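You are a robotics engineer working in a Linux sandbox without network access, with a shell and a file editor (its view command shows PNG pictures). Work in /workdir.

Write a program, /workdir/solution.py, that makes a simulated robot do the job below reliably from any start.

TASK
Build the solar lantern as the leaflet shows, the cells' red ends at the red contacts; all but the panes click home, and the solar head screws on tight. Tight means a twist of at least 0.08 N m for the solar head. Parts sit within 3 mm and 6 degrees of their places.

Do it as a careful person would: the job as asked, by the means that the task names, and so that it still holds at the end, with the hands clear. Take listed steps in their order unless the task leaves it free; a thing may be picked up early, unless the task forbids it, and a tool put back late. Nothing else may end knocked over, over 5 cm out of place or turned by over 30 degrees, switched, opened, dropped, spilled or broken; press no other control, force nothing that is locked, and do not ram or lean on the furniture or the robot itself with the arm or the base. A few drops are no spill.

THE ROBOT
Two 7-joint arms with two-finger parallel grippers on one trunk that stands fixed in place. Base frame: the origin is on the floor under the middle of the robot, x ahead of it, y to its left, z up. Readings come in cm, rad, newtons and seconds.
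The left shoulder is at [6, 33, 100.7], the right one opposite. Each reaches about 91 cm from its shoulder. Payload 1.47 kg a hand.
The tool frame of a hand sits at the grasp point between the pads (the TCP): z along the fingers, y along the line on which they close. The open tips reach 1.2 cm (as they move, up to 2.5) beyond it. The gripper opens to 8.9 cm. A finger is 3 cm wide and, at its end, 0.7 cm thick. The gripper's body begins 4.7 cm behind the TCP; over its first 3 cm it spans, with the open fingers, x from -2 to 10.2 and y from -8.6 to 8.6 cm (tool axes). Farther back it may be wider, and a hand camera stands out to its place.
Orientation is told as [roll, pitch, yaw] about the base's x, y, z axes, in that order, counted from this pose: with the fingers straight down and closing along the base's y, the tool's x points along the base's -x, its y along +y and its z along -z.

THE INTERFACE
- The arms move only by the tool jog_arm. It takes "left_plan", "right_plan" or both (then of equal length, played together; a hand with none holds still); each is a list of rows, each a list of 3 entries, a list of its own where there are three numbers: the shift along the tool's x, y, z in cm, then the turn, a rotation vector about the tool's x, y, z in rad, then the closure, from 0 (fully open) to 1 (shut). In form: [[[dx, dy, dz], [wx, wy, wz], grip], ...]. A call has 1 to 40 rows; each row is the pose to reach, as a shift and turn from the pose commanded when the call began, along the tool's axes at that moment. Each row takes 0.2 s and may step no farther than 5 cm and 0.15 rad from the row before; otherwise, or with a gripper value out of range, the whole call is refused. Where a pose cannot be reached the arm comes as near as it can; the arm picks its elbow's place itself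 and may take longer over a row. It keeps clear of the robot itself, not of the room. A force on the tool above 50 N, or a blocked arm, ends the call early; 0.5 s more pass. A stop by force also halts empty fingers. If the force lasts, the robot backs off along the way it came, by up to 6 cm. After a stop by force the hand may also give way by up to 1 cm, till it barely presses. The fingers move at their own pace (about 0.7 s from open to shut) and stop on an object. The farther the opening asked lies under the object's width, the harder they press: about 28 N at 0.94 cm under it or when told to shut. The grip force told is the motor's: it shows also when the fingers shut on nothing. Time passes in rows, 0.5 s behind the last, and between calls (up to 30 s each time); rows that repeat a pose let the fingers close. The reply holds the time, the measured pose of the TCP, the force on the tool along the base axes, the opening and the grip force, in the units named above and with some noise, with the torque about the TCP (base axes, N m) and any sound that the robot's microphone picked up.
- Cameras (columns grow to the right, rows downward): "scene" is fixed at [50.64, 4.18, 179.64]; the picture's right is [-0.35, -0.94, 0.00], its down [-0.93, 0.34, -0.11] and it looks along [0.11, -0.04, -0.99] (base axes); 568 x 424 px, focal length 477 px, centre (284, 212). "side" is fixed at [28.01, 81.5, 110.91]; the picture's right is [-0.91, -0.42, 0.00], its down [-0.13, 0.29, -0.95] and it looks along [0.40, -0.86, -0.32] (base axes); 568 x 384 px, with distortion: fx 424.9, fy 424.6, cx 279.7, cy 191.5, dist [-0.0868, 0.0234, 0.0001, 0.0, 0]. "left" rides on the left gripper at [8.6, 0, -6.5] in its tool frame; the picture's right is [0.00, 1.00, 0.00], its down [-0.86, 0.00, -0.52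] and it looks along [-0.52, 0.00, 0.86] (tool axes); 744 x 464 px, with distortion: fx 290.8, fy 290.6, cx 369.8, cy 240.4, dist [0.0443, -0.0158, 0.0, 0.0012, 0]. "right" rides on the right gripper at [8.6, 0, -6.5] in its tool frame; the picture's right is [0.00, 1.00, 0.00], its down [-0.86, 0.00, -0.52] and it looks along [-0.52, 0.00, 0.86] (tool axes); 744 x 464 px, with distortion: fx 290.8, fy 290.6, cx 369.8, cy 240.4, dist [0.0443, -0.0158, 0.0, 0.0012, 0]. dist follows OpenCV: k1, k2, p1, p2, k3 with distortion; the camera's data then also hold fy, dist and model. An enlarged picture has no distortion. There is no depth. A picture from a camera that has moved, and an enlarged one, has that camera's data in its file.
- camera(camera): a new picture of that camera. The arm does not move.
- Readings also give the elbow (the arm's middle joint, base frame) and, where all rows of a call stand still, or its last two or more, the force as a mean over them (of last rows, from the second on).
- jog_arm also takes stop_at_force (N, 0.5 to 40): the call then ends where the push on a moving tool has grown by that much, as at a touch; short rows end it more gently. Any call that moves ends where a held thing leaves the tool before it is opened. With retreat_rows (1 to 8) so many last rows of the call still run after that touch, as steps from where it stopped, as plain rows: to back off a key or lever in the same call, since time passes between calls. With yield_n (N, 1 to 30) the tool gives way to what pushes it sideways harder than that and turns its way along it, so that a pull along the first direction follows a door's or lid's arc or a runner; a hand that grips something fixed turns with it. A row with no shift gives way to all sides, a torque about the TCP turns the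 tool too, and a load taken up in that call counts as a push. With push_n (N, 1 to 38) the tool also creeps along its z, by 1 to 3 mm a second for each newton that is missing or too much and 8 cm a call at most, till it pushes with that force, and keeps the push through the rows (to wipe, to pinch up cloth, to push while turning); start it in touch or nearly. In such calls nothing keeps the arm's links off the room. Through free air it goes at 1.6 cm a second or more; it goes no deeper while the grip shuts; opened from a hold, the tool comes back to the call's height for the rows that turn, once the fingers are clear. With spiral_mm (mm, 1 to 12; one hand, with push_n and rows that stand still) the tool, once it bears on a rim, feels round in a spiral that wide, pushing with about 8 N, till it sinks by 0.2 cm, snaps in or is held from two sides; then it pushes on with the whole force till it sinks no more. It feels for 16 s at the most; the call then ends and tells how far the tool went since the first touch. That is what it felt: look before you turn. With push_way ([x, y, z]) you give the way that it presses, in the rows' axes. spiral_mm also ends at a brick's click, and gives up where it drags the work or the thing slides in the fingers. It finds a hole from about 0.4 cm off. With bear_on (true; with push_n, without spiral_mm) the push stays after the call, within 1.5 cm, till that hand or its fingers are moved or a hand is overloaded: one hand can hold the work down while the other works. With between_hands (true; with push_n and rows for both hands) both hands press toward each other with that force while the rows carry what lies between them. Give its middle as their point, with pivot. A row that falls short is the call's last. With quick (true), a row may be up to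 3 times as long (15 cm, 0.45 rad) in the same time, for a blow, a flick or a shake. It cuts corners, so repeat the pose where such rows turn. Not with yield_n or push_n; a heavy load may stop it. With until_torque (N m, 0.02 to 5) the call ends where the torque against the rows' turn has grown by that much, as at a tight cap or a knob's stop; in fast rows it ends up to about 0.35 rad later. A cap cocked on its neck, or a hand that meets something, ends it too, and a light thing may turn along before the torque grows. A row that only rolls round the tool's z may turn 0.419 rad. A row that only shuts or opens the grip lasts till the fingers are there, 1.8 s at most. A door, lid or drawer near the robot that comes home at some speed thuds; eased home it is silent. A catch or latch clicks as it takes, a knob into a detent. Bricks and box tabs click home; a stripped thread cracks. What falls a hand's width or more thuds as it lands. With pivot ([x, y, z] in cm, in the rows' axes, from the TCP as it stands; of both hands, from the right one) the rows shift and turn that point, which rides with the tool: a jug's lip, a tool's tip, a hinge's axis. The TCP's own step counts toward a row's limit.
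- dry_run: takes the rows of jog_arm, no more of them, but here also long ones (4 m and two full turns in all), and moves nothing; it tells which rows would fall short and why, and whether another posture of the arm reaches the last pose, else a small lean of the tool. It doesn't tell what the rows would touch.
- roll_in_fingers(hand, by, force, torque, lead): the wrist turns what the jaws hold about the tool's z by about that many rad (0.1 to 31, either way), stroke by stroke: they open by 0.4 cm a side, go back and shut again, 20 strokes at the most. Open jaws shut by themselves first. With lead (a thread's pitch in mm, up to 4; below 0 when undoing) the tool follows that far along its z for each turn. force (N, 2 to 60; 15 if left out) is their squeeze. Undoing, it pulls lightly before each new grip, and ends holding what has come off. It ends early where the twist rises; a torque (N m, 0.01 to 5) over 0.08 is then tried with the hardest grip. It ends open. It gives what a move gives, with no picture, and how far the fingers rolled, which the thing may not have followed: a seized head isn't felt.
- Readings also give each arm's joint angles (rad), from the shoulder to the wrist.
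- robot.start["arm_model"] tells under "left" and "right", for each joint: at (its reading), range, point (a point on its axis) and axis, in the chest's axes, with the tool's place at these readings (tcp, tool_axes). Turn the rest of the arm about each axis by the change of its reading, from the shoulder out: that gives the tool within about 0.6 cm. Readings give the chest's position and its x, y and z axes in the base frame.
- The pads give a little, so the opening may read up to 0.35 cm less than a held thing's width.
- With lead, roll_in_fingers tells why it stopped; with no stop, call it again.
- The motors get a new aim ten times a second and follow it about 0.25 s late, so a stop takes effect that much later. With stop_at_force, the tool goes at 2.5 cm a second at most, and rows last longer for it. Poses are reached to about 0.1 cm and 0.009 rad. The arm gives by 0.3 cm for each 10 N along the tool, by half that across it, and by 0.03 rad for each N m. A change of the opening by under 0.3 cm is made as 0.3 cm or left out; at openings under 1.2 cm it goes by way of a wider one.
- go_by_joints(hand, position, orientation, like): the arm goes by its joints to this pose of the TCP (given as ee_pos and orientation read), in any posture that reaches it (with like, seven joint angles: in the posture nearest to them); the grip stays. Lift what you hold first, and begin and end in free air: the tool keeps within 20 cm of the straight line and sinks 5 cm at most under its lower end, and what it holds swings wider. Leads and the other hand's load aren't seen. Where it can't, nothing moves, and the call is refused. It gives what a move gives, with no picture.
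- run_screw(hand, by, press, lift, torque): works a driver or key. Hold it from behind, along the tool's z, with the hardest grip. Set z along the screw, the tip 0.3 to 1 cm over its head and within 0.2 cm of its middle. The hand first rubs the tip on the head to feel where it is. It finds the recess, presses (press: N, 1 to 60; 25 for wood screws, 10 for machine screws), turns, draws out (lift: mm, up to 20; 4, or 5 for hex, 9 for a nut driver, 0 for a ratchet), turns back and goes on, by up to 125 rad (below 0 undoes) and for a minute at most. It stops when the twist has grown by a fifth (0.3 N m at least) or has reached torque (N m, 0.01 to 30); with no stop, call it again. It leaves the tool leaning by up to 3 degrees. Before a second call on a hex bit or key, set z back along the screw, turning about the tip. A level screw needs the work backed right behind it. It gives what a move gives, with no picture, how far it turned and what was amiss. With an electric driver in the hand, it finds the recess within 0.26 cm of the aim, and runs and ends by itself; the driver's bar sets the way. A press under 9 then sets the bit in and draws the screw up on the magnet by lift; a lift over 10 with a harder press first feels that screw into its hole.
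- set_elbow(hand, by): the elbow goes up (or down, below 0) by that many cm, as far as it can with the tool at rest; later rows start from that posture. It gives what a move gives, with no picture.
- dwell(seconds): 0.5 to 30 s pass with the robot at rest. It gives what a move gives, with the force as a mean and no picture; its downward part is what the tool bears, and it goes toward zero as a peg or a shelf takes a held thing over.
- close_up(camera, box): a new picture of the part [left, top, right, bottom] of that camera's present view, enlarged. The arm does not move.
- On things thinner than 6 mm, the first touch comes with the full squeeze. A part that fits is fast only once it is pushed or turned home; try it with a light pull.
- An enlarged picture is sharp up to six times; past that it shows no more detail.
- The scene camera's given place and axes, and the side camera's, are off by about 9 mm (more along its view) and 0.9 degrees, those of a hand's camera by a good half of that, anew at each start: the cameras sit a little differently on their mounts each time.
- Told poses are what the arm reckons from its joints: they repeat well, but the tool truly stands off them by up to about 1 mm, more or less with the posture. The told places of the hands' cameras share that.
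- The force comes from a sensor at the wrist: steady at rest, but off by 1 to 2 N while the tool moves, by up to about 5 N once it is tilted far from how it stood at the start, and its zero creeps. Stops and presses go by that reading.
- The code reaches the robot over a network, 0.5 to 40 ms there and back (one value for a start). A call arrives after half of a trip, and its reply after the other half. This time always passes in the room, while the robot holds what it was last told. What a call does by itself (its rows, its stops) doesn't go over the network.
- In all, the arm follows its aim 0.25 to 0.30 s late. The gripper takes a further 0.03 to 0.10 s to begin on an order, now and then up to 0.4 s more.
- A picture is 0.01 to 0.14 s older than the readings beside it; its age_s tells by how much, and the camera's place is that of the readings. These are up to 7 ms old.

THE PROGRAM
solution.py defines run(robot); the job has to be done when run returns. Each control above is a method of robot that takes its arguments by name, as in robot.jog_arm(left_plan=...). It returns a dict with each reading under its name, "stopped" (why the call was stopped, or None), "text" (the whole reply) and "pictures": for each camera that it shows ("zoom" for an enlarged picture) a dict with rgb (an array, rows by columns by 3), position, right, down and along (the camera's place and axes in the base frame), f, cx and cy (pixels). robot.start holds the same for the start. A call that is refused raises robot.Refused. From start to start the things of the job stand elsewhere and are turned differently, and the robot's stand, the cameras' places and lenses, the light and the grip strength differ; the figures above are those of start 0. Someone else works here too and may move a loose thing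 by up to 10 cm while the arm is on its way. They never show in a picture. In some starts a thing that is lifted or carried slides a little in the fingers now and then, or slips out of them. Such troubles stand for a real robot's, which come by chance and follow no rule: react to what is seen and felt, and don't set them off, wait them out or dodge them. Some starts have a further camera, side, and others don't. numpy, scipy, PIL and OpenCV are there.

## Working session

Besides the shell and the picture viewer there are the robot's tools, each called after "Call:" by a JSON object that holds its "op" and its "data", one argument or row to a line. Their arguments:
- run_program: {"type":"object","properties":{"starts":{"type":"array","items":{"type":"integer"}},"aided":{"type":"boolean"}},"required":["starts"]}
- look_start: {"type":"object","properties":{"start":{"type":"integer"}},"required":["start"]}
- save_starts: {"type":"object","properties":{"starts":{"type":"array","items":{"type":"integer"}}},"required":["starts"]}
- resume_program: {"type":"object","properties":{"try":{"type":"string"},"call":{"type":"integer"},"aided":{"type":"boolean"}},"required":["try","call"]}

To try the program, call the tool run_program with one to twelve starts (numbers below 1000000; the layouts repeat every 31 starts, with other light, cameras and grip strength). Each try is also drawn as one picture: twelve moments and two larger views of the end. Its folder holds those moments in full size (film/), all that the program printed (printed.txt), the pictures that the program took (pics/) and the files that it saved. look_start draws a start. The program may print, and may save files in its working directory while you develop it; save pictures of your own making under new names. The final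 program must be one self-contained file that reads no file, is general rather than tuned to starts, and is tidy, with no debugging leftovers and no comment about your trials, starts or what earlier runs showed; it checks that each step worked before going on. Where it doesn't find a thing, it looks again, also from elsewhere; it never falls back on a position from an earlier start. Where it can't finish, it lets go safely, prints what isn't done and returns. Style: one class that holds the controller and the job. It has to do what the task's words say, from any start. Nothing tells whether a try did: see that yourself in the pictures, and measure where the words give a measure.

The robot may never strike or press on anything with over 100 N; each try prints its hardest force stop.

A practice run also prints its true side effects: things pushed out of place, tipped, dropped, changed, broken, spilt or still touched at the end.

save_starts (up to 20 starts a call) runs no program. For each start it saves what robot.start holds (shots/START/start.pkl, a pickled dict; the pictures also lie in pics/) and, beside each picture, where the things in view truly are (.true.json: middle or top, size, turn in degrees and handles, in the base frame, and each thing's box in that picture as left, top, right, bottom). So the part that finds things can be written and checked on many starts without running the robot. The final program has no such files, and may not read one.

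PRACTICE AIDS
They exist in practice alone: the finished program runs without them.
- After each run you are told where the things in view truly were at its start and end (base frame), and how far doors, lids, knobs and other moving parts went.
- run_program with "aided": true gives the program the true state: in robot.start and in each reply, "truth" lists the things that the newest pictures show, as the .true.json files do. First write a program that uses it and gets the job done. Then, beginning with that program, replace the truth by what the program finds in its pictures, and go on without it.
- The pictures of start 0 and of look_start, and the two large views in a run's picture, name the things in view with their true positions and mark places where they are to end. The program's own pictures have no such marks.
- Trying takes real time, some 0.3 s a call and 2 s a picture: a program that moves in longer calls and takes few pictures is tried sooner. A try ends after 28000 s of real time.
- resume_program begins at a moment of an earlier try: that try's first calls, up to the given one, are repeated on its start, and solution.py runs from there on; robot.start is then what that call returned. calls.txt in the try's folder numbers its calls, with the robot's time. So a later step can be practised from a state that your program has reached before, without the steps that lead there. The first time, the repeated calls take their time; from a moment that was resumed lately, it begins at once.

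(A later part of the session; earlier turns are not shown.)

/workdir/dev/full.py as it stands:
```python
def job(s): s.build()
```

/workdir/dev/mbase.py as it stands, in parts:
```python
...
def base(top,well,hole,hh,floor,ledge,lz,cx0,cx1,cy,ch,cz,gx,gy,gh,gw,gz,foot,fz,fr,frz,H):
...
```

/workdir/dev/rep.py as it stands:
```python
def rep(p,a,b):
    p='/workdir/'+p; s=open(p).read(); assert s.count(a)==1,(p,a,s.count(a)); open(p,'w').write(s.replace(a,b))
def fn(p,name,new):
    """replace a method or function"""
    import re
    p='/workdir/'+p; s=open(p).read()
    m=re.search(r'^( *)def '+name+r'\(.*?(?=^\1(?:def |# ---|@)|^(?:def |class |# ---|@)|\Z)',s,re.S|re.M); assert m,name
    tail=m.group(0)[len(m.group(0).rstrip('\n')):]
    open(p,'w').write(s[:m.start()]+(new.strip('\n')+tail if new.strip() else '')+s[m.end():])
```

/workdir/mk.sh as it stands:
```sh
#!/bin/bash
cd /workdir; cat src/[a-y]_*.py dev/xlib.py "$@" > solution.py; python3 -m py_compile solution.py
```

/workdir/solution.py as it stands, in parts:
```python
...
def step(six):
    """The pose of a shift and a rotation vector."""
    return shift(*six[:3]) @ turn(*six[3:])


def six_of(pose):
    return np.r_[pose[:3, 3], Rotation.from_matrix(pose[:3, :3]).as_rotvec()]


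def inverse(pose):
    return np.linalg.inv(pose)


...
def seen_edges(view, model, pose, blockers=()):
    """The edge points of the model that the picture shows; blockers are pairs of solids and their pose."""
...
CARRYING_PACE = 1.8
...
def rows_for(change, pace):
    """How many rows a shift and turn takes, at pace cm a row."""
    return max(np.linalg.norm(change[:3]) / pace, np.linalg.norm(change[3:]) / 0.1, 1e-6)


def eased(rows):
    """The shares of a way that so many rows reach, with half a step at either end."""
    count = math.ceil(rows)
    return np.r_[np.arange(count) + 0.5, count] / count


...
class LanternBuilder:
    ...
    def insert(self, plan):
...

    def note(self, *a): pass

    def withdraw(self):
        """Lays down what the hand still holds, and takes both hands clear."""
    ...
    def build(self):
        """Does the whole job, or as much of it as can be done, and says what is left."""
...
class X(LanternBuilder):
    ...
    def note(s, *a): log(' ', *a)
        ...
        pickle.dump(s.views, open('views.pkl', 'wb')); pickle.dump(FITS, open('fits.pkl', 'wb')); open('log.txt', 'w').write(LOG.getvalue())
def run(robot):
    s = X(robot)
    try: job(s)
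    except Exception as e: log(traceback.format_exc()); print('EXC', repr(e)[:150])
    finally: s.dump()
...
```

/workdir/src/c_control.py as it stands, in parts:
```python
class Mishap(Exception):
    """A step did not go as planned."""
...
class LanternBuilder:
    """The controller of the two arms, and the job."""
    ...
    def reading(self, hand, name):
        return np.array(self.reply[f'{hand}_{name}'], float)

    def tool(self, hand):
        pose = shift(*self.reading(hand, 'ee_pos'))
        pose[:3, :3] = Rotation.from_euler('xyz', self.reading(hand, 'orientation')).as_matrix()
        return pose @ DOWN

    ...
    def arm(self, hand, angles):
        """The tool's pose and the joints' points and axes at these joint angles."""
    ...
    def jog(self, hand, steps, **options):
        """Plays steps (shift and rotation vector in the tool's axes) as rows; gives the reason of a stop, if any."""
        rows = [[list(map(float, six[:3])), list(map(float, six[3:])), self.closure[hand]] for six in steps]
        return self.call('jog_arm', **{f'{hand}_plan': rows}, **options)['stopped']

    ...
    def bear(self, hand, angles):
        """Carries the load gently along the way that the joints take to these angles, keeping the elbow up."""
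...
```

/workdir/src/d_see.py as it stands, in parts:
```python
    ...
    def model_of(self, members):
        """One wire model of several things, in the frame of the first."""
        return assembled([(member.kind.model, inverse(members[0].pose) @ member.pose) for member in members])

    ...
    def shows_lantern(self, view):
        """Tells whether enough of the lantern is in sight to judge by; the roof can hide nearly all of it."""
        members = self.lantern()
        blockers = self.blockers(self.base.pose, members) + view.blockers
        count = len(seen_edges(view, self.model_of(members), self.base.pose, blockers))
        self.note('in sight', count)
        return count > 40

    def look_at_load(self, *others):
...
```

```bash
cd /workdir && python3 - <<'E'
import sys; sys.path.insert(0,'dev')
from rep import *
fn('src/c_control.py','bear','''    def bear(self, hand, angles):
        """Carries the load gently along the way that the joints would take to these angles."""
        start = self.reading(hand, 'joint angles')
        offset = six_of(inverse(self.arm(hand, start)[0]) @ self.tool(hand))

        def way(shares):
            return [self.arm(hand, start + (angles - start) * share)[0] @ step(offset * (1 - share)) for share in shares]

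        samples = way(np.linspace(0, 1, 11))
        shares = eased(10 * max(rows_for(six_of(inverse(a) @ b), CARRYING_PACE) for a, b in zip(samples, samples[1:])))
        for stretch in np.array_split(shares, math.ceil(len(shares) / 30)):
            stopped = self.jog(hand, [six_of(inverse(self.tool(hand)) @ pose) for pose in way(stretch)])
            if stopped:
                raise Mishap(stopped)
''')
E
cat > final.sh <<'E'
#!/bin/bash
cd /workdir
cat src/[a-y]_*.py | grep -v "^ *self\.note(" | python3 -c "
import sys
s=sys.stdin.read().replace('    def note(self, *a): pass\n\n','')
print(s+'\n\ndef run(robot):\n    LanternBuilder(robot).build()')" > solution.py
python3 -m py_compile solution.py; python3 -m pyflakes solution.py 2>/dev/null; wc solution.py; awk 'length>150' solution.py | wc -l
E
chmod +x final.sh; ./final.sh; cat src/b_search.py
```

```text
 1735 11648 94459 solution.py
0


# ------------------------------------------------------------------ finding things by their colours

COLOURS = ('dark', 'white', 'warm', 'red', 'green', 'blue')


def ramp(values, low, high):
    return np.clip((values - low) / (high - low), 0, 1)


def sample(view, layers, points):
    """The layers' values at points in the base frame, and whether the picture shows these points."""
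    columns, rows = np.moveaxis(np.rint(project(view, points)[0]).astype(int), -1, 0)
    height, width = view.open.shape
    shown = (columns >= 0) & (columns < width) & (rows >= 0) & (rows < height)
    columns, rows = columns * shown, rows * shown
    return layers[rows, columns], shown & view.open[rows, columns]


def colour_layers(view, table):
    """How much each pixel has of each of the COLOURS, measured against the grey of the table round it."""
    red, green, blue = np.moveaxis(np.log(view.image + 4), 2, 0)
    tints = np.dstack([(red + green + blue) / 3, red - blue, green - (red + blue) / 2])
    values, shown = sample(view, tints, np.mgrid[45:75, -45:50, 0:1].reshape(3, -1).T + (0, 0, table))
    level, warm, green = np.moveaxis(tints - np.median(values[shown] if shown.sum() > 100 else tints.reshape(-1, 3), axis=0), 2, 0)
    grey = 1 - ramp(np.abs(warm) + np.abs(green), 0.2, 0.4)
    plain = np.where((np.abs(level) < 0.35) & (grey > 0.9), level, 0)[::8, ::8]
    level = level - cv2.resize(ndimage.median_filter(plain, 21), level.shape[::-1])
    return np.dstack([ramp(-level, 0.2, 0.55) * grey, ramp(level, -0.05, 0.35) * grey, ramp(warm, 0.2, 0.5), ramp(warm / 2 - green, 0.25, 0.6),
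                      ramp(green - np.abs(warm) / 2, 0.1, 0.4), ramp(-warm, 0.08, 0.28)]).astype(np.float32)


def masked(view, things, margin):
    """The view without what lies within margin pixels of the things: pairs of a convex solid's corners and its pose."""
    mask = np.ones(view.image.shape[:2], np.uint8)
    for corners, pose in things:
        pixels, depth = project(view, carry(pose, corners))
        if depth.min() > 0.5 or margin:
            cv2.fillConvexPoly(mask, cv2.convexHull(pixels.round().astype(np.int32)), 0)
    return SimpleNamespace(**{**vars(view), 'open': view.open & (ndimage.minimum_filter(mask, 2 * margin + 1) > 0)})


def make_view(picture, hand, told, mount_error, opening, table):
    """A picture with its camera's pose, its colours, and what the fingers hide of it."""
    tool, fingers = told @ inverse(MOUNT), finger_solids(opening, 0.08)
    image = cv2.GaussianBlur(picture['rgb'].astype(np.float32), (0, 0), 0.7)
    view = SimpleNamespace(hand=hand, told=told, pose=told @ mount_error, focal=picture['f'], centre=np.array([picture['cx'], picture['cy']]),
                           image=image, open=np.ones(image.shape[:2], bool), blockers=[([planes_of(solid) for solid in fingers], tool)])
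    view = masked(view, [(solid, tool) for solid in fingers], 4)
    view.colours = colour_layers(view, table)
    return view


def resting(kind, rest):
    """The pose of a thing that lies so on z = 0, its middle over the origin."""
    corners = carry(rest, kind.model.corners)
    low, high = corners.min(0), corners.max(0)
    return shift(*-(low + high)[:2] / 2, -low[2]) @ rest


def probes(kind, lie):
    """Points on a thing that lies so, with the weights of the colours expected there.

    They come in fours: one for each of its two colours, and two beside it, where its main colour should have ended.
    """
    corners = carry(lie, kind.model.corners)
    pitch, floor = max(np.ptp(corners, axis=0).max() / 45, 0.15), corners[:, 2].min()
    low, high = corners.min(0) - (3, 3, 0), corners.max(0) + (3, 3, 0)
    grid = np.stack(np.meshgrid(*(np.arange(a + pitch / 2, b, pitch) for a, b in zip(low, high)), indexing='ij'), -1)
    full = inside(kind.model.solids, carry(inverse(lie), grid.reshape(-1, 3)), pitch / 4).reshape(grid.shape[:3])
    covered = full.any(2)
    distance, nearest = ndimage.distance_transform_edt(~covered, return_indices=True)
    height = np.where(full, grid[..., 2] - floor, 0).max(2)[tuple(nearest)]
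    top = np.dstack([grid[:, :, 0, :2], floor + np.where(covered, height, height / 2)])
    beyond = distance - np.clip(0.4 * height / pitch, 2.5, 1.6 / pitch + 1)
    names = np.where(covered, kind.colour, np.where((beyond > 0) & (beyond < 2), 'other', 'any')).astype(object)
    for colour, planes in kind.marks:
        names[covered & inside([planes], carry(inverse(lie), top.reshape(-1, 3))).reshape(covered.shape)] = colour
    colours = sorted(set(names.ravel()) - {'any', 'other'})
    four = colours + [kind.colour] * (2 - len(colours)) + ['other'] * 2
    random = np.random.default_rng(0)
    points = np.stack([random.choice(top[names == name], 24) for name in four], 1).reshape(-1, 3)
    weights = [np.equal(COLOURS, kind.colour if name == 'other' else name) for name in four]
    return points, np.tile(weights, (24, 1)).astype(np.float32)


def likeness(views, points, weights):
    """For each point: how much it has of the colours, weighted, as a mean over the pictures that show it."""
    total, count = 0.0, 0
    for view in views:
        values, shown = sample(view, view.colours, points)
        total, count = total + (values * weights).sum(-1) * shown, count + shown
    return total / np.maximum(count, 1)


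def resemblance(views, trials, points, weights):
    """How like a thing the pictures are at each trial (x, y, yaw) of its probes: 1 at best."""
    scores = []
    for batch in np.array_split(trials, 1 + len(trials) * len(points) // 50000):
        flat = (batch[:, :1] + 1j * batch[:, 1:2]) + np.exp(1j * batch[:, 2:]) * (points[:, 0] + 1j * points[:, 1])
        values = likeness(views, np.dstack([flat.real, flat.imag, np.broadcast_to(points[:, 2], flat.shape)]), weights)
        fours = values.reshape(len(batch), len(points) // 4, 4).mean(1)
        scores.append(np.sort(fours[:, :2]) @ (0.7, 0.3) - fours[:, 2:].mean(1))
    return np.concatenate(scores)


def likely_poses(views, kind, lie, region, taken, count=4):
    """The poses in a region (two corners), outside the boxes taken, at which the colours are most like the thing's; with their scores."""
    points, weights = probes(kind, lie)
    width, length = np.sort(np.ptp(carry(lie, kind.model.corners), axis=0)[:2])
    pitch = float(np.clip(width / 7, 0.5, 1.0))
    period = 2 * PI / (kind.turns or 12) if abs(lie[2, 2]) > 0.9 else 2 * PI
    spots = np.mgrid[region[0][0]:region[1][0]:pitch, region[0][1]:region[1][1]:pitch].reshape(2, -1).T
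    spots = spots[distance_from(taken, spots) > 0]
    yaws = np.arange(0, period, min(2 * pitch / length, 0.3))
    trials = np.c_[np.repeat(spots, len(yaws), axis=0), np.tile(yaws, len(spots))]
    for many in (4, 12, 32, 96):
        scores = resemblance(views, trials, points[:many], weights[:many])
        best = np.argsort(-scores)[:max(len(trials) // 6, 2000)]
        trials, scores = trials[best], scores[best]
    found = []
    while len(trials) and len(found) < count and scores[0] > max(0.15, found[0][0] / 2 if found else 0):
        found.append((float(scores[0]), shift(*trials[0, :2]) @ turn(z=trials[0, 2]) @ lie))
        apart = np.linalg.norm(trials[:, :2] - trials[0, :2], axis=1) > max(width / 2, 2.0)
        trials, scores = trials[apart], scores[apart]
    return found


def over_table(view, front, room):
    """The view without what is seen against the floor, against the room's boxes or against the shadows at their feet."""
    height, width = view.open.shape
    spots = on_level(view, np.mgrid[:width:4, :height:4].T.reshape(-1, 2), front[2, 3])
    mask = ((distance_from(room, spots[:, :2]) > 2) & (carry(inverse(front), spots)[:, 0] > 0.5)).reshape(math.ceil(height / 4), -1)
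    return SimpleNamespace(**{**vars(view), 'open': view.open & mask.repeat(4, 0).repeat(4, 1)[:height, :width]})


def colour_grid(views, colour, others, points):
    """How well the pictures agree that the points have a colour which none of the other things explains; -1 within these."""
    alike = [(piece, other.pose) for other in others if other.kind.colour == colour for piece in other.kind.model.pieces]
    total, count = 0.0, 0
    for view in views:
        values, shown = sample(masked(view, alike, 1), view.colours[..., COLOURS.index(colour)], points)
        total, count = total + values * shown, count + shown
    grid = (total / np.maximum(count, 2.3)) ** 2
    for other in others:
        near = (np.abs(carry(inverse(other.pose @ other.kind.box), points[grid > 0.1])) < 1).all(1)
        cells = tuple(np.argwhere(grid > 0.1)[near].T)
        grid[cells] = np.where(inside(other.kind.model.solids, carry(inverse(other.pose), points[cells])), -1, grid[cells])
    return grid


def body_probes(kind, random):
    """Points in a thing with their colours, and points round it."""
    model = kind.model
    low, high = model.corners.min(0) - 1.3, model.corners.max(0) + 1.3
    points, hull = random.uniform(low, high, (60000, 3)), [planes_of(model.corners)]
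    around = points[inside(hull, points, 1.3) & ~inside(hull, points, 0.7)]
    within = points[inside(model.solids, points, -0.1)]
    reach = np.linalg.norm(within - (low + high) / 2, axis=1) ** 2
    within = random.choice(within, 96, p=reach / reach.sum())
    colours = np.full(len(within), kind.colour, object)
    for colour, planes in kind.marks:
        colours[inside([planes], within)] = colour
    return within, colours, random.choice(around, 96)


def tumbled_poses(views, kind, others, middle):
    """The poses, turned any way, round a point on the table in which a thing best fills the space that has its colours.

    With them comes a function that tells how well it does so in a given pose.
    """
    random, pitch, shape = np.random.default_rng(0), 0.4, (110, 110, 66)
    corner = middle - pitch * np.array([55, 55, 2])
    cells = corner + pitch * np.moveaxis(np.indices(shape, np.float32), 0, -1)
    within, colours, around = body_probes(kind, random)
    names, layer = np.unique([*colours, kind.colour], return_inverse=True)
    sharp = np.array([colour_grid(views, name, others, cells) for name in names])
    sharp[..., :2] = -1
    soft = ndimage.gaussian_filter(np.where(sharp < 0, sharp, ndimage.maximum_filter(sharp, (1, 3, 3, 3))), (0, 1, 1, 1))
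    centre = within.mean(0)

    def score(grids, rotations, places, many):
        points = np.r_[within[:many], around[:many // 2]] - centre
        index = np.clip(np.rint((points @ rotations.transpose(0, 2, 1) + places[:, None] - corner) / pitch).astype(int), 0, np.array(shape) - 1)
        values = grids[(np.r_[layer[:many], [layer[-1]] * (many // 2)], *np.moveaxis(index, 2, 0))]
        return values[:, :many].mean(1) - 0.5 * np.maximum(values[:, many:], 0).mean(1)

    turns = Rotation.random(200000, random_state=0)
    turns = turns[turns.apply((0, 0, 1))[:, 2] > (0.5 if kind.rests[0] is UPRIGHT else -0.5)][:48000]
    rotations, weights = turns.as_matrix(), np.maximum(sharp[layer[-1]], 1e-3).ravel() ** 3
    places = random.choice(cells.reshape(-1, 3), len(turns), p=weights / weights.sum()) - turns.apply(random.choice(within, len(turns)) - centre)
    scores = score(soft, rotations, places, 24)
    for grids, keep, many, size in ((soft, 1200, 32, 1.0), (soft, 500, 48, 0.6), (sharp, 250, 96, 0.3), (sharp, 120, 96, 0.15)):
        best = np.argsort(-scores)[:keep]
        rotations, places = rotations[best], places[best]
        scores = score(grids, rotations, places, many)
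        for _ in range(50):
            twist = random.normal(0, size / np.linalg.norm(within - centre, axis=1).mean(), (keep, 3))
            trial = Rotation.from_rotvec(twist).as_matrix() @ rotations, places + random.normal(0, size / 2, (keep, 3))
            trial_scores = score(grids, *trial, many)
            better = trial_scores > scores
            rotations[better], places[better], scores[better] = trial[0][better], trial[1][better], trial_scores[better]
    found = []
    for k in np.argsort(-scores):
        pose = shift(*places[k] - rotations[k] @ centre)
        pose[:3, :3] = rotations[k]
        outline = spatial.KDTree(carry(pose, kind.model.edges[:, :3]))
        if len(found) < 8 and all(outline.query(carry(other, kind.model.edges[::7, :3]))[0].mean() > 0.25 for other in found):
            found.append(pose)
    sharp = np.maximum(sharp, 0)
    return found, lambda pose: float(score(sharp, pose[None, :3, :3], carry(pose, [centre]), 96)[0])


def straight_edge(views, frame, reach, length):
    """The frame moved along its x, by reach at most, and turned a little, onto an edge that is darker on its -x side."""
    offsets, slopes, along = np.meshgrid(np.arange(0, reach, 0.3), np.linspace(-0.1, 0.1, 11), np.linspace(-length, length, 30) / 2,
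                                         indexing='ij')
    total, count = 0.0, 0
    for view in views:
        logs = np.log(view.image.mean(2) + 4)
        (outer, first), (inner, second) = (
            sample(view, logs, carry(frame, np.stack([offsets + slopes * along + side, along, 0 * along], -1))) for side in (-0.5, 0.5))
        total, count = total + (inner - outer) * (first & second), count + (first & second)
    contrast = np.clip(total / np.maximum(count, 1), -0.1, 0.3).mean(2)
    best = np.unravel_index((ndimage.gaussian_filter(contrast, 1) * (1 - 3 * np.abs(slopes[..., 0]))).argmax(), contrast.shape)
    return frame @ shift(offsets[best][0]) @ turn(z=-slopes[best][0])


def leaflet_foot(views, table):
    """The middle of the leaflet's lower edge, x pointing away from the robot: blank paper with two dark pictures rises behind it."""
    blank = np.array([-19.5, -17.5, -15.5, -5, -3, 3, 4.5, 16, 18, 19.5])
    marks = ([(1.2, y, 2.1, 'white', 1) for y in blank] + [(2.5, y, 4.3, 'white', 1) for y in blank] +
             [(x, y, 0, 'white', -1) for x in (-1, -2.5) for y in blank] +
             [(x, side * y, x * 1.73, 'dark', 1) for x in (1.4, 2.6) for y in (8.8, 11.8) for side in (1, -1)])
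    poses = [shift(x, y, table) @ turn(z=yaw) for x in np.arange(60, 106) for y in range(-26, 27, 2) for yaw in np.arange(-0.4, 0.41, 0.05)]
    points = np.array([(*mark[:3], 1) for mark in marks]) @ np.array(poses).transpose(0, 2, 1)
    weights = np.array([np.equal(COLOURS, colour) * sign for *_, colour, sign in marks])
    return poses[likeness(views, points[..., :3], weights).sum(1).argmax()]


def room_layout(views, table):
    """A frame on the table's front edge, x pointing inland, and boxes round what the arms keep away from.

    These are the wall along the table's right edge, the leaflet, which leans back, and the table's far left corner,
    where things lie that are no part of the job.
    """
    front = straight_edge(views, shift(22, 5, table), 38, 70)
    right = straight_edge([view for view in views if view.hand == 'right'], shift(65, -68, table) @ turn(z=PI / 2), 28, 35)
    wall = carry(inverse(front), right[:3, 3])[1]
    return front, [right @ cuboid((-20, -0.9), (-80, 80), (-70, 90)),
                   leaflet_foot(views, table) @ shift(-1.5) @ turn(y=PI / 6) @ cuboid((0, 6), (-22.5, 22.5), (0, 32)),
                   front @ cuboid((27, 90), (wall + 102, wall + 200), (0, 7.9))]


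def toward_contacts(view, pose):
    """The base's pose, turned by quarters till its x points to the red contacts."""
    contacts = [(x, side * y, 2.8) for x in (2.7, 3.0, 3.3) for y in (1.1, 1.4, 1.8, 2.1) for side in (1, -1)]
    weights = np.tile(np.equal(COLOURS, 'red'), (len(contacts), 1))
    return max((pose @ turn(z=k * PI / 2) for k in range(4)), key=lambda turned: likeness([view], carry(turned, contacts), weights).sum())
```

```bash
cd /workdir && python3 - <<'E'
import sys; sys.path.insert(0,'dev')
from rep import *
rep('src/d_see.py','''        count = len(seen_edges(view, self.model_of(members), self.base.pose, blockers))
        self.note('in sight', count)
        return count > 40
''','''        return len(seen_edges(view, self.model_of(members), self.base.pose, blockers)) > 40
''')
E
./final.sh; python3 - <<'E'
import ast,re,collections
src=open('/workdir/solution.py').read(); t=ast.parse(src)
defs=[n.name for n in ast.walk(t) if isinstance(n,(ast.FunctionDef,ast.ClassDef))]+[x.id for n in t.body if isinstance(n,ast.Assign) for x in n.targets if isinstance(x,ast.Name)]+[(a.asname or a.name) for n in t.body if isinstance(n,(ast.Import,ast.ImportFrom)) for a in n.names]
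used=collections.Counter([n.id for n in ast.walk(t) if isinstance(n,ast.Name) and isinstance(n.ctx,ast.Load)]+[n.attr for n in ast.walk(t) if isinstance(n,ast.Attribute) and isinstance(n.ctx,ast.Load)])
print('unused',[d for d in defs if not used[d]])
print('attrs',[n.attr for n in ast.walk(t) if isinstance(n,ast.Attribute) and isinstance(n.ctx,ast.Store) and not used[n.attr]])
for f in ast.walk(t):
    if isinstance(f,ast.FunctionDef):
        st={n.id for n in ast.walk(f) if isinstance(n,ast.Name) and isinstance(n.ctx,ast.Store)}|{a.arg for a in f.args.args}
        ld={n.id for n in ast.walk(f) if isinstance(n,ast.Name) and isinstance(n.ctx,ast.Load)}
        if st-ld-{'_','self'}: print(f.name,st-ld-{'_','self'})
E
./mk.sh dev/full.py
```

```text
 1734 11645 94437 solution.py
0
unused ['run', '__init__']
attrs []
```

Call:
{"op": "run_program", "data": {
  "starts": [197,198,199,200,201,202,203,205,206,207,208,209]
}}

```text
start 197: the program ran to its end; ended at 766 s after 352 calls; force stops 0; side effects: none; picture: runs/041_start197/film.png
truly, at the start (base frame, cm): lantern base middle [54.9, 0.8, 75.8], turned 55.0 degrees; lantern pane middle [59.3, -19.9, 79.6], turned -5.0 degrees; lantern pane middle [58.9, -24.2, 79.6], turned -5.0 degrees; lantern pane middle [58.5, -28.6, 79.6], turned -5.0 degrees; lantern pane middle [58.2, -33.0, 79.6], turned -5.0 degrees; rechargeable cell middle [37.9, 12.3, 75.2], turned -91.0 degrees; rechargeable cell middle [42.1, 12.2, 75.2], turned -91.0 degrees; battery cover middle [40.7, -0.8, 74.9], turned -89.0 degrees; electric candle middle [38.7, -10.0, 75.7], turned -97.0 degrees; corner post middle [42.9, -24.7, 80.6], turned -119.0 degrees; corner post middle [40.6, -28.9, 80.6],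 turned -119.0 degrees; corner post middle [38.2, -33.1, 80.6], turned -119.0 degrees; corner post middle [35.9, -37.3, 80.6], turned -119.0 degrees; lantern roof middle [57.8, 24.7, 77.0], turned -115.0 degrees; solar head middle [41.5, 25.6, 75.1], turned -18.0 degrees; post holder middle [39.4, -31.0, 75.1], turned -119.0 degrees
truly, at the end (base frame, cm): lantern base middle [54.9, 1.0, 75.8], turned 38.0 degrees; lantern pane middle [57.7, -2.7, 82.7], turned 38.0 degrees; lantern pane middle [58.6, 3.8, 82.7], turned -52.0 degrees; lantern pane middle [51.3, -1.7, 82.7], turned -52.0 degrees; lantern pane middle [52.1, 4.7, 82.7], turned 38.0 degrees; rechargeable cell middle [55.9, -0.2, 76.3], turned 38.0 degrees; rechargeable cell middle [54.0, 2.3, 76.3], turned 38.0 degrees; battery cover middle [54.9, 1.0, 78.2], turned -142.0 degrees; electric candle middle [54.9, 1.0, 81.1], turned -119.0 degrees; corner post middle [61.4, 0.2, 82.1], turned -142.0 degrees; corner post middle [54.1, -5.4, 82.1], turned -142.0 degrees; corner post middle [55.7, 7.5, 82.1], turned -142.0 degrees; corner post middle [48.5, 1.8, 82.1], turned -52.0 degrees; lantern roof middle [54.9, 1.0, 90.1], turned -142.0 degrees; solar head middle [54.9, 1.0, 93.0], turned 120.0 degrees; post holder middle [39.4, -31.0, 75.1], turned -119.0 degrees
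The lantern is built.

start 198: the program ran to its end; ended at 724 s after 340 calls; force stops 0; side effects: none; picture: runs/041_start198/film.png
truly, at the start (base frame, cm): lantern base middle [52.2, -9.3, 75.8], turned -12.0 degrees; lantern pane middle [49.8, -24.1, 79.6], turned 10.0 degrees; lantern pane middle [50.6, -28.4, 79.6], turned 10.0 degrees; lantern pane middle [51.4, -32.8, 79.6], turned 10.0 degrees; lantern pane middle [52.2, -37.1, 79.6], turned 10.0 degrees; rechargeable cell middle [35.2, 15.2, 75.2], turned -101.0 degrees; rechargeable cell middle [39.3, 14.3, 75.2], turned -101.0 degrees; battery cover middle [36.3, -0.3, 74.9], turned -2.0 degrees; electric candle middle [55.7, 5.3, 75.7], turned -51.0 degrees; corner post middle [36.1, -22.2, 80.6], turned -90.0 degrees; corner post middle [36.2, -27.0, 80.6], turned -90.0 degrees; corner post middle [36.2, -31.8, 80.6], turned -90.0 degrees; corner post middle [36.2, -36.6, 80.6], turned -90.0 degrees; lantern roof middle [61.4, 20.0, 77.0], turned -78.0 degrees; solar head middle [38.2, 27.1, 75.1], turned -74.0 degrees; post holder middle [36.2, -29.4, 75.1], turned -90.0 degrees
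truly, at the end (base frame, cm): lantern base middle [52.3, -9.2, 75.8], turned -27.0 degrees; lantern pane middle [56.4, -11.4, 82.7], turned 63.0 degrees; lantern pane middle [54.4, -5.1, 82.7], turned -28.0 degrees; lantern pane middle [50.2, -13.4, 82.7], turned -27.0 degrees; lantern pane middle [48.3, -7.1, 82.7], turned 63.0 degrees; rechargeable cell middle [53.0, -7.8, 76.3], turned -27.0 degrees; rechargeable cell middle [51.6, -10.7, 76.3], turned -27.0 degrees; battery cover middle [52.3, -9.2, 78.2], turned -27.0 degrees; electric candle middle [52.3, -9.2, 81.1], turned 63.0 degrees; corner post middle [58.5, -7.3, 82.1], turned -27.0 degrees; corner post middle [54.3, -15.4, 82.1], turned -117.0 degrees; corner post middle [50.3, -3.0, 82.1], turned -27.0 degrees; corner post middle [46.1, -11.2, 82.1], turned -117.0 degrees; lantern roof middle [52.3, -9.2, 90.1], turned -117.0 degrees; solar head middle [52.3, -9.2, 93.0], turned 65.0 degrees; post holder middle [36.2, -29.4, 75.1], turned -90.0 degrees
The lantern is built.

start 199: the program ran to its end; ended at 765 s after 369 calls; force stops 0; side effects: none; picture: runs/041_start199/film.png
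truly, at the start (base frame, cm): lantern base middle [67.2, -6.5, 75.8], turned -46.0 degrees; lantern pane middle [71.9, -23.7, 79.6], turned 17.0 degrees; lantern pane middle [73.2, -27.9, 79.6], turned 17.0 degrees; lantern pane middle [74.5, -32.1, 79.6], turned 17.0 degrees; lantern pane middle [75.8, -36.3, 79.6], turned 17.0 degrees; rechargeable cell middle [55.9, 17.2, 75.2], turned -61.0 degrees; rechargeable cell middle [59.6, 19.2, 75.2], turned -61.0 degrees; battery cover middle [67.8, 36.8, 74.9], turned 64.0 degrees; electric candle middle [53.9, -4.3, 75.7], turned 78.0 degrees; corner post middle [53.8, -21.3, 80.6], turned -73.0 degrees; corner post middle [55.2, -25.8, 80.6], turned -73.0 degrees; corner post middle [56.7, -30.4, 80.6], turned -73.0 degrees; corner post middle [58.1, -35.0, 80.6], turned -73.0 degrees; lantern roof middle [72.7, 14.8, 77.0], turned -63.0 degrees; solar head middle [51.2, 29.5, 75.1], turned 107.0 degrees; post holder middle [55.9, -28.1, 75.1], turned -73.0 degrees
truly, at the end (base frame, cm): lantern base middle [58.6, -5.8, 75.8], turned -21.0 degrees; lantern pane middle [62.9, -7.5, 82.7], turned 69.0 degrees; lantern pane middle [56.9, -10.1, 82.7], turned -21.0 degrees; lantern pane middle [60.2, -1.5, 82.7], turned -21.0 degrees; lantern pane middle [54.3, -4.2, 82.7], turned 69.0 degrees; rechargeable cell middle [58.0, -7.3, 76.3], turned -21.0 degrees; rechargeable cell middle [59.2, -4.3, 76.3], turned -21.0 degrees; battery cover middle [58.6, -5.8, 78.2], turned -21.0 degrees; electric candle middle [58.6, -5.8, 81.1], turned -103.0 degrees; corner post middle [61.2, -11.7, 82.1], turned -111.0 degrees; corner post middle [64.5, -3.2, 82.1], turned -111.0 degrees; corner post middle [52.6, -8.4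, 82.1], turned -22.0 degrees; corner post middle [56.0, 0.2, 82.1], turned -111.0 degrees; lantern roof middle [58.6, -5.8, 90.1], turned -111.0 degrees; solar head middle [58.6, -5.8, 93.0], turned -140.0 degrees; post holder middle [55.9, -28.1, 75.1], turned -72.0 degrees
The lantern is built.

start 200: the program ran to its end; ended at 806 s after 385 calls; force stops 0; side effects: none; picture: runs/041_start200/film.png
truly, at the start (base frame, cm): lantern base middle [69.1, -6.5, 75.8], turned 61.0 degrees; lantern pane middle [68.2, -23.6, 79.6], turned -27.0 degrees; lantern pane middle [66.2, -27.5, 79.6], turned -27.0 degrees; lantern pane middle [64.1, -31.4, 79.6], turned -27.0 degrees; lantern pane middle [62.1, -35.3, 79.6], turned -27.0 degrees; rechargeable cell middle [50.9, 11.2, 75.2], turned -76.0 degrees; rechargeable cell middle [54.9, 12.2, 75.2], turned -76.0 degrees; battery cover middle [53.6, 0.1, 74.9], turned 19.0 degrees; electric candle middle [68.5, 7.2, 75.7], turned 176.0 degrees; corner post middle [50.5, -16.2, 80.6], turned -85.0 degrees; corner post middle [50.9, -21.0, 80.6], turned -85.0 degrees; corner post middle [51.2, -25.8, 80.6], turned -85.0 degrees; corner post middle [51.6, -30.6, 80.6], turned -85.0 degrees; lantern roof middle [69.8, 18.5, 77.0], turned -2.0 degrees; solar head middle [54.3, 30.2, 75.1], turned -75.0 degrees; cell rest middle [52.9, 11.7, 74.4], turned -76.0 degrees
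truly, at the end (base frame, cm): lantern base middle [58.1, -2.9, 75.8], turned -20.0 degrees; lantern pane middle [62.5, -4.5, 82.7], turned 71.0 degrees; lantern pane middle [56.6, -7.3, 82.7], turned -20.0 degrees; lantern pane middle [59.6, 1.4, 82.7], turned -20.0 degrees; lantern pane middle [53.8, -1.4, 82.7], turned 71.0 degrees; rechargeable cell middle [58.7, -1.4, 76.3], turned -20.0 degrees; rechargeable cell middle [57.6, -4.5, 76.3], turned -20.0 degrees; battery cover middle [58.1, -2.9, 78.2], turned -20.0 degrees; electric candle middle [58.1, -2.9, 81.1], turned 49.0 degrees; corner post middle [60.9, -8.8, 82.1], turned 160.0 degrees; corner post middle [64.0, -0.2, 82.1], turned -110.0 degrees; corner post middle [52.2, -5.7, 82.1], turned -110.0 degrees; corner post middle [55.4, 2.9, 82.1], turned -110.0 degrees; lantern roof middle [58.1, -2.9, 90.1], turned -20.0 degrees; solar head middle [58.1, -2.9, 93.0], turned 45.0 degrees; post holder middle [51.1, -23.4, 75.1], turned -85.0 degrees
The lantern is built.

start 201: the program ran to its end; ended at 775 s after 369 calls; force stops 0; side effects: none; picture: runs/041_start201/film.png
truly, at the start (base frame, cm): lantern base middle [68.1, 1.9, 75.8], turned 108.0 degrees; lantern pane middle [72.8, -13.4, 79.6], turned -13.0 degrees; lantern pane middle [71.8, -17.7, 79.6], turned -13.0 degrees; lantern pane middle [70.8, -21.9, 79.6], turned -13.0 degrees; lantern pane middle [69.8, -26.2, 79.6], turned -13.0 degrees; rechargeable cell middle [57.4, 21.0, 75.2], turned -97.0 degrees; rechargeable cell middle [61.6, 20.4, 75.2], turned -97.0 degrees; battery cover middle [53.1, 5.0, 74.9], turned -176.0 degrees; electric candle middle [50.3, -11.0, 75.7], turned 175.0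 degrees; corner post middle [55.2, -24.4, 80.6], turned -91.0 degrees; corner post middle [55.1, -29.2, 80.6], turned -91.0 degrees; corner post middle [55.0, -34.0, 80.6], turned -91.0 degrees; corner post middle [54.9, -38.8, 80.6], turned -91.0 degrees; lantern roof middle [75.2, 22.4, 77.0], turned -122.0 degrees; solar head middle [56.8, 31.7, 75.1], turned -102.0 degrees; post holder middle [55.0, -31.6, 75.1], turned -91.0 degrees
truly, at the end (base frame, cm): lantern base middle [57.5, -0.3, 75.8], turned 77.0 degrees; lantern pane middle [61.9, -1.4, 82.7], turned 77.0 degrees; lantern pane middle [58.5, 4.1, 82.7], turned -13.0 degrees; lantern pane middle [56.4, -4.8, 82.7], turned -13.0 degrees; lantern pane middle [53.0, 0.7, 82.7], turned 77.0 degrees; rechargeable cell middle [59.0, -0.7, 76.3], turned 77.0 degrees; rechargeable cell middle [55.9, 0.0, 76.3], turned 76.0 degrees; battery cover middle [57.5, -0.3, 78.2], turned 167.0 degrees; electric candle middle [57.4, -0.3, 81.1], turned -102.0 degrees; corner post middle [63.0, 3.1, 82.1], turned -103.0 degrees; corner post middle [60.9, -5.9, 82.1], turned -103.0 degrees; corner post middle [51.9, -3.7, 82.1], turned -103.0 degrees; corner post middle [54.0, 5.2, 82.1], turned 166.0 degrees; lantern roof middle [57.5, -0.3, 90.1], turned 167.0 degrees; solar head middle [57.5, -0.3, 93.0], turned 47.0 degrees; post holder middle [55.0, -31.6, 75.1], turned -91.0 degrees
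The lantern is built.

start 202: the program ran to its end; ended at 823 s after 407 calls; force stops 0; side effects: none; picture: runs/041_start202/film.png
truly, at the start (base frame, cm): lantern base middle [71.0, -6.0, 75.8], turned -90.0 degrees; lantern pane middle [73.3, -27.0, 79.6], turned 10.0 degrees; lantern pane middle [74.1, -31.3, 79.6], turned 10.0 degrees; lantern pane middle [74.8, -35.6, 79.6], turned 10.0 degrees; lantern pane middle [75.6, -40.0, 79.6], turned 10.0 degrees; rechargeable cell middle [57.0, 7.0, 75.2], turned -86.0 degrees; rechargeable cell middle [61.2, 7.3, 75.2], turned -86.0 degrees; battery cover middle [57.3, -10.2, 74.9], turned 144.0 degrees; electric candle middle [80.5, -17.9, 75.7], turned -97.0 degrees; corner post middle [61.7, -26.9, 80.6], turned -98.0 degrees; corner post middle [61.1, -31.7, 80.6], turned -98.0 degrees; corner post middle [60.4, -36.4, 80.6], turned -98.0 degrees; corner post middle [59.7, -41.2, 80.6], turned -98.0 degrees; lantern roof middle [75.1, 23.8, 77.0], turned 149.0 degrees; solar head middle [74.8, 8.5, 75.1], turned 140.0 degrees; cell rest middle [59.1, 7.1, 74.4], turned -86.0 degrees
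truly, at the end (base frame, cm): lantern base middle [58.9, -5.0, 75.8], turned 169.0 degrees; lantern pane middle [63.4, -5.8, 82.7], turned 80.0 degrees; lantern pane middle [59.7, -0.5, 82.7], turned -11.0 degrees; lantern pane middle [58.0, -9.6, 82.7], turned -11.0 degrees; lantern pane middle [54.4, -4.2, 82.7], turned 80.0 degrees; rechargeable cell middle [58.6, -6.6, 76.3], turned 169.0 degrees; rechargeable cell middle [59.2, -3.5, 76.3], turned 169.0 degrees; battery cover middle [58.9, -5.0, 78.2], turned 169.0 degrees; electric candle middle [58.9, -5.0, 81.1], turned -53.0 degrees; corner post middle [64.2, -1.4, 82.1], turned 169.0 degrees; corner post middle [62.5, -10.4, 82.1], turned -101.0 degrees; corner post middle [55.2, 0.3, 82.1], turned -101.0 degrees; corner post middle [53.5, -8.7, 82.1], turned -101.0 degrees; lantern roof middle [58.9, -5.0, 90.1], turned 79.0 degrees; solar head middle [58.9, -5.0, 93.0], turned -76.0 degrees; post holder middle [60.7, -34.1, 75.1], turned -98.0 degrees
The lantern is built.

start 203: the program ran to its end; ended at 803 s after 393 calls; force stops 0; side effects: none; picture: runs/041_start203/film.png
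truly, at the start (base frame, cm): lantern base middle [68.8, 3.3, 75.8], turned -1.0 degrees; lantern pane middle [64.5, -22.2, 79.6], turned 14.0 degrees; lantern pane middle [65.6, -26.5, 79.6], turned 14.0 degrees; lantern pane middle [66.6, -30.8, 79.6], turned 14.0 degrees; lantern pane middle [67.7, -35.0, 79.6], turned 14.0 degrees; rechargeable cell middle [50.8, 17.0, 75.2], turned -83.0 degrees; rechargeable cell middle [55.0, 17.6, 75.2], turned -83.0 degrees; battery cover middle [53.4, -2.6, 74.9], turned 163.0 degrees; electric candle middle [69.3, -9.1, 75.7], turned -127.0 degrees; corner post middle [49.8, -20.5, 80.6], turned -84.0 degrees; corner post middle [50.3, -25.3, 80.6], turned -84.0 degrees; corner post middle [50.8, -30.1, 80.6], turned -84.0 degrees; corner post middle [51.3, -34.9, 80.6], turned -84.0 degrees; lantern roof middle [56.2, 32.5, 77.0], turned -111.0 degrees; solar head middle [43.3, 33.1, 75.1], turned 28.0 degrees; cell rest middle [52.9, 17.3, 74.4], turned -83.0 degrees
truly, at the end (base frame, cm): lantern base middle [56.9, -1.8, 75.8], turned -12.0 degrees; lantern pane middle [61.3, -2.7, 82.7], turned 78.0 degrees; lantern pane middle [56.0, -6.3, 82.7], turned -12.0 degrees; lantern pane middle [57.8, 2.7, 82.7], turned -11.0 degrees; lantern pane middle [52.3, -0.9, 82.7], turned 78.0 degrees; rechargeable cell middle [57.2, -0.2, 76.3], turned -12.0 degrees; rechargeable cell middle [56.6, -3.4, 76.3], turned -12.0 degrees; battery cover middle [56.9, -1.8, 78.2], turned 168.0 degrees; electric candle middle [56.9, -1.8, 81.1], turned -135.0 degrees; corner post middle [60.4, -7.2, 82.1], turned -102.0 degrees; corner post middle [62.3, 1.8, 82.1], turned -102.0 degrees; corner post middle [51.4, -5.3, 82.1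], turned -102.0 degrees; corner post middle [53.3, 3.7, 82.1], turned -102.0 degrees; lantern roof middle [56.9, -1.8, 90.1], turned 168.0 degrees; solar head middle [56.9, -1.8, 93.0], turned 148.0 degrees; post holder middle [50.6, -27.7, 75.1], turned -84.0 degrees
The lantern is built.

start 205: the program ran to its end; ended at 843 s after 422 calls; force stops 0; side effects: none; picture: runs/041_start205/film.png
truly, at the start (base frame, cm): lantern base middle [74.4, -0.3, 75.8], turned 82.0 degrees; lantern pane middle [67.5, -16.9, 79.6], turned -18.0 degrees; lantern pane middle [66.1, -21.1, 79.6], turned -18.0 degrees; lantern pane middle [64.7, -25.2, 79.6], turned -18.0 degrees; lantern pane middle [63.4, -29.4, 79.6], turned -18.0 degrees; rechargeable cell middle [50.9, 9.0, 75.2], turned -90.0 degrees; rechargeable cell middle [55.1, 9.0, 75.2], turned -90.0 degrees; battery cover middle [57.5, -6.2, 74.9], turned -166.0 degrees; electric candle middle [57.3, 0.0, 75.7], turned -41.0 degrees; corner post middle [49.8, -26.5, 80.6], turned -80.0 degrees; corner post middle [50.6, -31.3, 80.6], turned -80.0 degrees; corner post middle [51.4, -36.0, 80.6], turned -80.0 degrees; corner post middle [52.2, -40.7, 80.6], turned -80.0 degrees; lantern roof middle [67.7, 24.0, 77.0], turned -39.0 degrees; solar head middle [52.2, 19.1, 75.1], turned 53.0 degrees; post holder middle [51.0, -33.6, 75.1], turned -80.0 degrees
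truly, at the end (base frame, cm): lantern base middle [58.1, -2.6, 75.8], turned -17.0 degrees; lantern pane middle [62.5, -3.9, 82.7], turned 73.0 degrees; lantern pane middle [56.8, -7.1, 82.7], turned -17.0 degrees; lantern pane middle [59.4, 1.9, 82.7], turned -17.0 degrees; lantern pane middle [53.7, -1.3, 82.7], turned 73.0 degrees; rechargeable cell middle [58.6, -1.1, 76.3], turned -17.0 degrees; rechargeable cell middle [57.7, -4.2, 76.3], turned -16.0 degrees; battery cover middle [58.1, -2.6, 78.2], turned -107.0 degrees; electric candle middle [58.1, -2.6, 81.1], turned 85.0 degrees; corner post middle [61.2, -8.4, 82.1], turned -107.0 degrees; corner post middle [63.9, 0.4, 82.1], turned -107.0 degrees; corner post middle [52.4, -5.7, 82.1], turned -17.0 degrees; corner post middle [55.1, 3.1, 82.1], turned -107.0 degrees; lantern roof middle [58.1, -2.6, 90.1], turned -107.0 degrees; solar head middle [58.1, -2.6, 93.0], turned -160.0 degrees; post holder middle [51.0, -33.6, 75.1], turned -80.0 degrees
The lantern is built.

start 206: the program ran to its end; ended at 801 s after 392 calls; force stops 0; side effects: none; picture: runs/041_start206/film.png
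truly, at the start (base frame, cm): lantern base middle [71.2, 7.9, 75.8], turned 122.0 degrees; lantern pane middle [70.1, -22.5, 79.6], turned -23.0 degrees; lantern pane middle [68.4, -26.5, 79.6], turned -23.0 degrees; lantern pane middle [66.7, -30.6, 79.6], turned -23.0 degrees; lantern pane middle [65.0, -34.6, 79.6], turned -23.0 degrees; rechargeable cell middle [52.8, 17.5, 75.2], turned -94.0 degrees; rechargeable cell middle [56.9, 17.1, 75.2], turned -94.0 degrees; battery cover middle [52.3, -3.3, 74.9], turned 154.0 degrees; electric candle middle [74.4, -11.4, 75.7], turned -109.0 degrees; corner post middle [52.3, -20.2, 80.6], turned -87.0 degrees; corner post middle [52.5, -25.0, 80.6], turned -87.0 degrees; corner post middle [52.8, -29.8, 80.6], turned -87.0 degrees; corner post middle [53.1, -34.6, 80.6], turned -87.0 degrees; lantern roof middle [69.5, 28.2, 77.0], turned -126.0 degrees; solar head middle [54.5, 38.0, 75.1], turned -98.0 degrees; post holder middle [52.7, -27.4, 75.1], turned -87.0 degrees
truly, at the end (base frame, cm): lantern base middle [58.2, -3.5, 75.8], turned 72.0 degrees; lantern pane middle [62.7, -5.0, 82.7], turned 72.0 degrees; lantern pane middle [59.6, 0.8, 82.7], turned -18.0 degrees; lantern pane middle [56.8, -8.0, 82.7], turned -18.0 degrees; lantern pane middle [53.9, -2.2, 82.7], turned 72.0 degrees; rechargeable cell middle [59.8, -4.0, 76.3], turned 72.0 degrees; rechargeable cell middle [56.7, -3.0, 76.3], turned 71.0 degrees; battery cover middle [58.2, -3.5, 78.2], turned 162.0 degrees; electric candle middle [58.2, -3.5, 81.1], turned -163.0 degrees; corner post middle [64.0, -0.6, 82.1], turned -108.0 degrees; corner post middle [61.2, -9.3, 82.1], turned -107.0 degrees; corner post middle [55.3, 2.3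, 82.1], turned -108.0 degrees; corner post middle [52.4, -6.5, 82.1], turned -108.0 degrees; lantern roof middle [58.2, -3.5, 90.1], turned 162.0 degrees; solar head middle [58.2, -3.5, 93.0], turned 6.0 degrees; post holder middle [52.7, -27.4, 75.1], turned -87.0 degrees
The lantern is built.

start 207: the program ran to its end; ended at 768 s after 381 calls; force stops 0; side effects: none; picture: runs/041_start207/film.png
truly, at the start (base frame, cm): lantern base middle [73.8, 0.3, 75.8], turned -99.0 degrees; lantern pane middle [66.8, -22.6, 79.6], turned 9.0 degrees; lantern pane middle [67.5, -27.0, 79.6], turned 9.0 degrees; lantern pane middle [68.2, -31.3, 79.6], turned 9.0 degrees; lantern pane middle [68.9, -35.7, 79.6], turned 9.0 degrees; rechargeable cell middle [57.1, 14.0, 75.2], turned -100.0 degrees; rechargeable cell middle [61.2, 13.2, 75.2], turned -100.0 degrees; battery cover middle [57.3, -10.9, 74.9], turned -169.0 degrees; electric candle middle [81.6, -14.0, 75.7], turned -96.0 degrees; corner post middle [56.2, -20.4, 80.6], turned -93.0 degrees; corner post middle [55.9, -25.2, 80.6], turned -93.0 degrees; corner post middle [55.7, -30.0, 80.6], turned -93.0 degrees; corner post middle [55.4, -34.8, 80.6], turned -93.0 degrees; lantern roof middle [74.5, 20.0, 77.0], turned -153.0 degrees; solar head middle [57.7, 27.6, 75.1], turned -7.0 degrees; post holder middle [55.8, -27.6, 75.1], turned -93.0 degrees
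truly, at the end (base frame, cm): lantern base middle [59.0, -4.8, 75.8], turned 163.0 degrees; lantern pane middle [63.4, -6.2, 82.7], turned 73.0 degrees; lantern pane middle [57.6, -9.2, 82.7], turned -17.0 degrees; lantern pane middle [60.3, -0.4, 82.7], turned -17.0 degrees; lantern pane middle [54.6, -3.5, 82.7], turned 73.0 degrees; rechargeable cell middle [59.4, -3.3, 76.3], turned 162.0 degrees; rechargeable cell middle [58.5, -6.4, 76.3], turned 163.0 degrees; battery cover middle [59.0, -4.8, 78.2], turned 163.0 degrees; electric candle middle [59.0, -4.8, 81.1], turned 140.0 degrees; corner post middle [62.0, -10.6, 82.1], turned 163.0 degrees; corner post middle [64.7, -1.8, 82.1], turned -107.0 degrees; corner post middle [53.2, -7.9, 82.1], turned -107.0 degrees; corner post middle [55.9, 0.9, 82.1], turned -106.0 degrees; lantern roof middle [59.0, -4.8, 90.1], turned 163.0 degrees; solar head middle [59.0, -4.8, 93.0], turned 127.0 degrees; post holder middle [55.8, -27.6, 75.1], turned -93.0 degrees
The lantern is built.

start 208: the program ran to its end; ended at 835 s after 391 calls; force stops 0; side effects: none; picture: runs/041_start208/film.png
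truly, at the start (base frame, cm): lantern base middle [58.3, 1.8, 75.8], turned -170.0 degrees; lantern pane middle [53.6, -11.3, 79.6], turned 17.0 degrees; lantern pane middle [54.9, -15.5, 79.6], turned 17.0 degrees; lantern pane middle [56.2, -19.7, 79.6], turned 17.0 degrees; lantern pane middle [57.5, -23.9, 79.6], turned 17.0 degrees; rechargeable cell middle [36.0, 14.4, 75.2], turned -103.0 degrees; rechargeable cell middle [40.1, 13.4, 75.2], turned -103.0 degrees; battery cover middle [42.7, 0.5, 74.9], turned -62.0 degrees; electric candle middle [40.9, -11.1, 75.7], turned 27.0 degrees; corner post middle [38.8, -20.4, 80.6], turned -94.0 degrees; corner post middle [38.5, -25.1, 80.6], turned -94.0 degrees; corner post middle [38.2, -29.9, 80.6], turned -94.0 degrees; corner post middle [37.9, -34.7, 80.6], turned -94.0 degrees; lantern roof middle [64.0, 26.8, 77.0], turned -151.0 degrees; solar head middle [45.7, 23.3, 75.1], turned -95.0 degrees; cell rest middle [38.0, 13.9, 74.4], turned -103.0 degrees
truly, at the end (base frame, cm): lantern base middle [55.0, 4.1, 75.8], turned 165.0 degrees; lantern pane middle [59.4, 2.9, 82.7], turned 75.0 degrees; lantern pane middle [53.8, -0.4, 82.7], turned -15.0 degrees; lantern pane middle [56.1, 8.5, 82.7], turned -15.0 degrees; lantern pane middle [50.5, 5.2, 82.7], turned 75.0 degrees; rechargeable cell middle [54.5, 2.5, 76.3], turned 165.0 degrees; rechargeable cell middle [55.4, 5.6, 76.3], turned 165.0 degrees; battery cover middle [55.0, 4.1, 78.2], turned -15.0 degrees; electric candle middle [55.0, 4.1, 81.1], turned -81.0 degrees; corner post middle [58.2, -1.5, 82.1], turned -104.0 degrees; corner post middle [60.6, 7.3, 82.1], turned 165.0 degrees; corner post middle [49.3, 0.8, 82.1], turned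 -105.0 degrees; corner post middle [51.7, 9.7, 82.1], turned -105.0 degrees; lantern roof middle [55.0, 4.1, 90.1], turned 165.0 degrees; solar head middle [55.0, 4.1, 93.0], turned 56.0 degrees; leaflet middle [79.3, -6.9, 87.3], turned -92.0 degrees
The lantern is built.

start 209: the program ran to its end; ended at 825 s after 401 calls; force stops 0; side effects: none; picture: runs/041_start209/film.png
truly, at the start (base frame, cm): lantern base middle [69.0, 0.3, 75.8], turned 106.0 degrees; lantern pane middle [70.1, -28.3, 79.6], turned 5.0 degrees; lantern pane middle [70.5, -32.7, 79.6], turned 5.0 degrees; lantern pane middle [70.9, -37.0, 79.6], turned 5.0 degrees; lantern pane middle [71.3, -41.4, 79.6], turned 5.0 degrees; rechargeable cell middle [51.2, 13.6, 75.2], turned -122.0 degrees; rechargeable cell middle [54.7, 11.4, 75.2], turned -122.0 degrees; battery cover middle [53.8, -7.3, 74.9], turned -168.0 degrees; electric candle middle [76.5, -16.2, 75.7], turned -143.0 degrees; corner post middle [57.9, -21.1, 80.6], turned -93.0 degrees; corner post middle [57.7, -25.9, 80.6], turned -93.0 degrees; corner post middle [57.4, -30.7, 80.6], turned -93.0 degrees; corner post middle [57.2, -35.5, 80.6], turned -93.0 degrees; lantern roof middle [84.4, 17.7, 77.0], turned 5.0 degrees; solar head middle [68.5, 28.1, 75.1], turned 31.0 degrees; cell rest middle [52.9, 12.5, 74.4], turned -122.0 degrees
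truly, at the end (base frame, cm): lantern base middle [58.1, -3.8, 75.8], turned 80.0 degrees; lantern pane middle [62.6, -4.6, 82.7], turned 80.0 degrees; lantern pane middle [58.8, 0.8, 82.7], turned -10.0 degrees; lantern pane middle [57.3, -8.3, 82.7], turned -10.0 degrees; lantern pane middle [53.6, -3.0, 82.7], turned 80.0 degrees; rechargeable cell middle [59.7, -4.1, 76.3], turned 79.0 degrees; rechargeable cell middle [56.5, -3.5, 76.3], turned 80.0 degrees; battery cover middle [58.1, -3.8, 78.2], turned 170.0 degrees; electric candle middle [58.1, -3.8, 81.1], turned 26.0 degrees; corner post middle [61.8, -9.2, 82.1], turned 169.0 degrees; corner post middle [63.4, -0.1, 82.1], turned -100.0 degrees; corner post middle [54.4, 1.5, 82.1], turned -100.0 degrees; corner post middle [52.8, -7.5, 82.1], turned -100.0 degrees; lantern roof middle [58.1, -3.8, 90.1], turned -100.0 degrees; solar head middle [58.1, -3.8, 93.0], turned 161.0 degrees; post holder middle [57.5, -28.3, 75.1], turned -93.0 degrees
The lantern is built.
```

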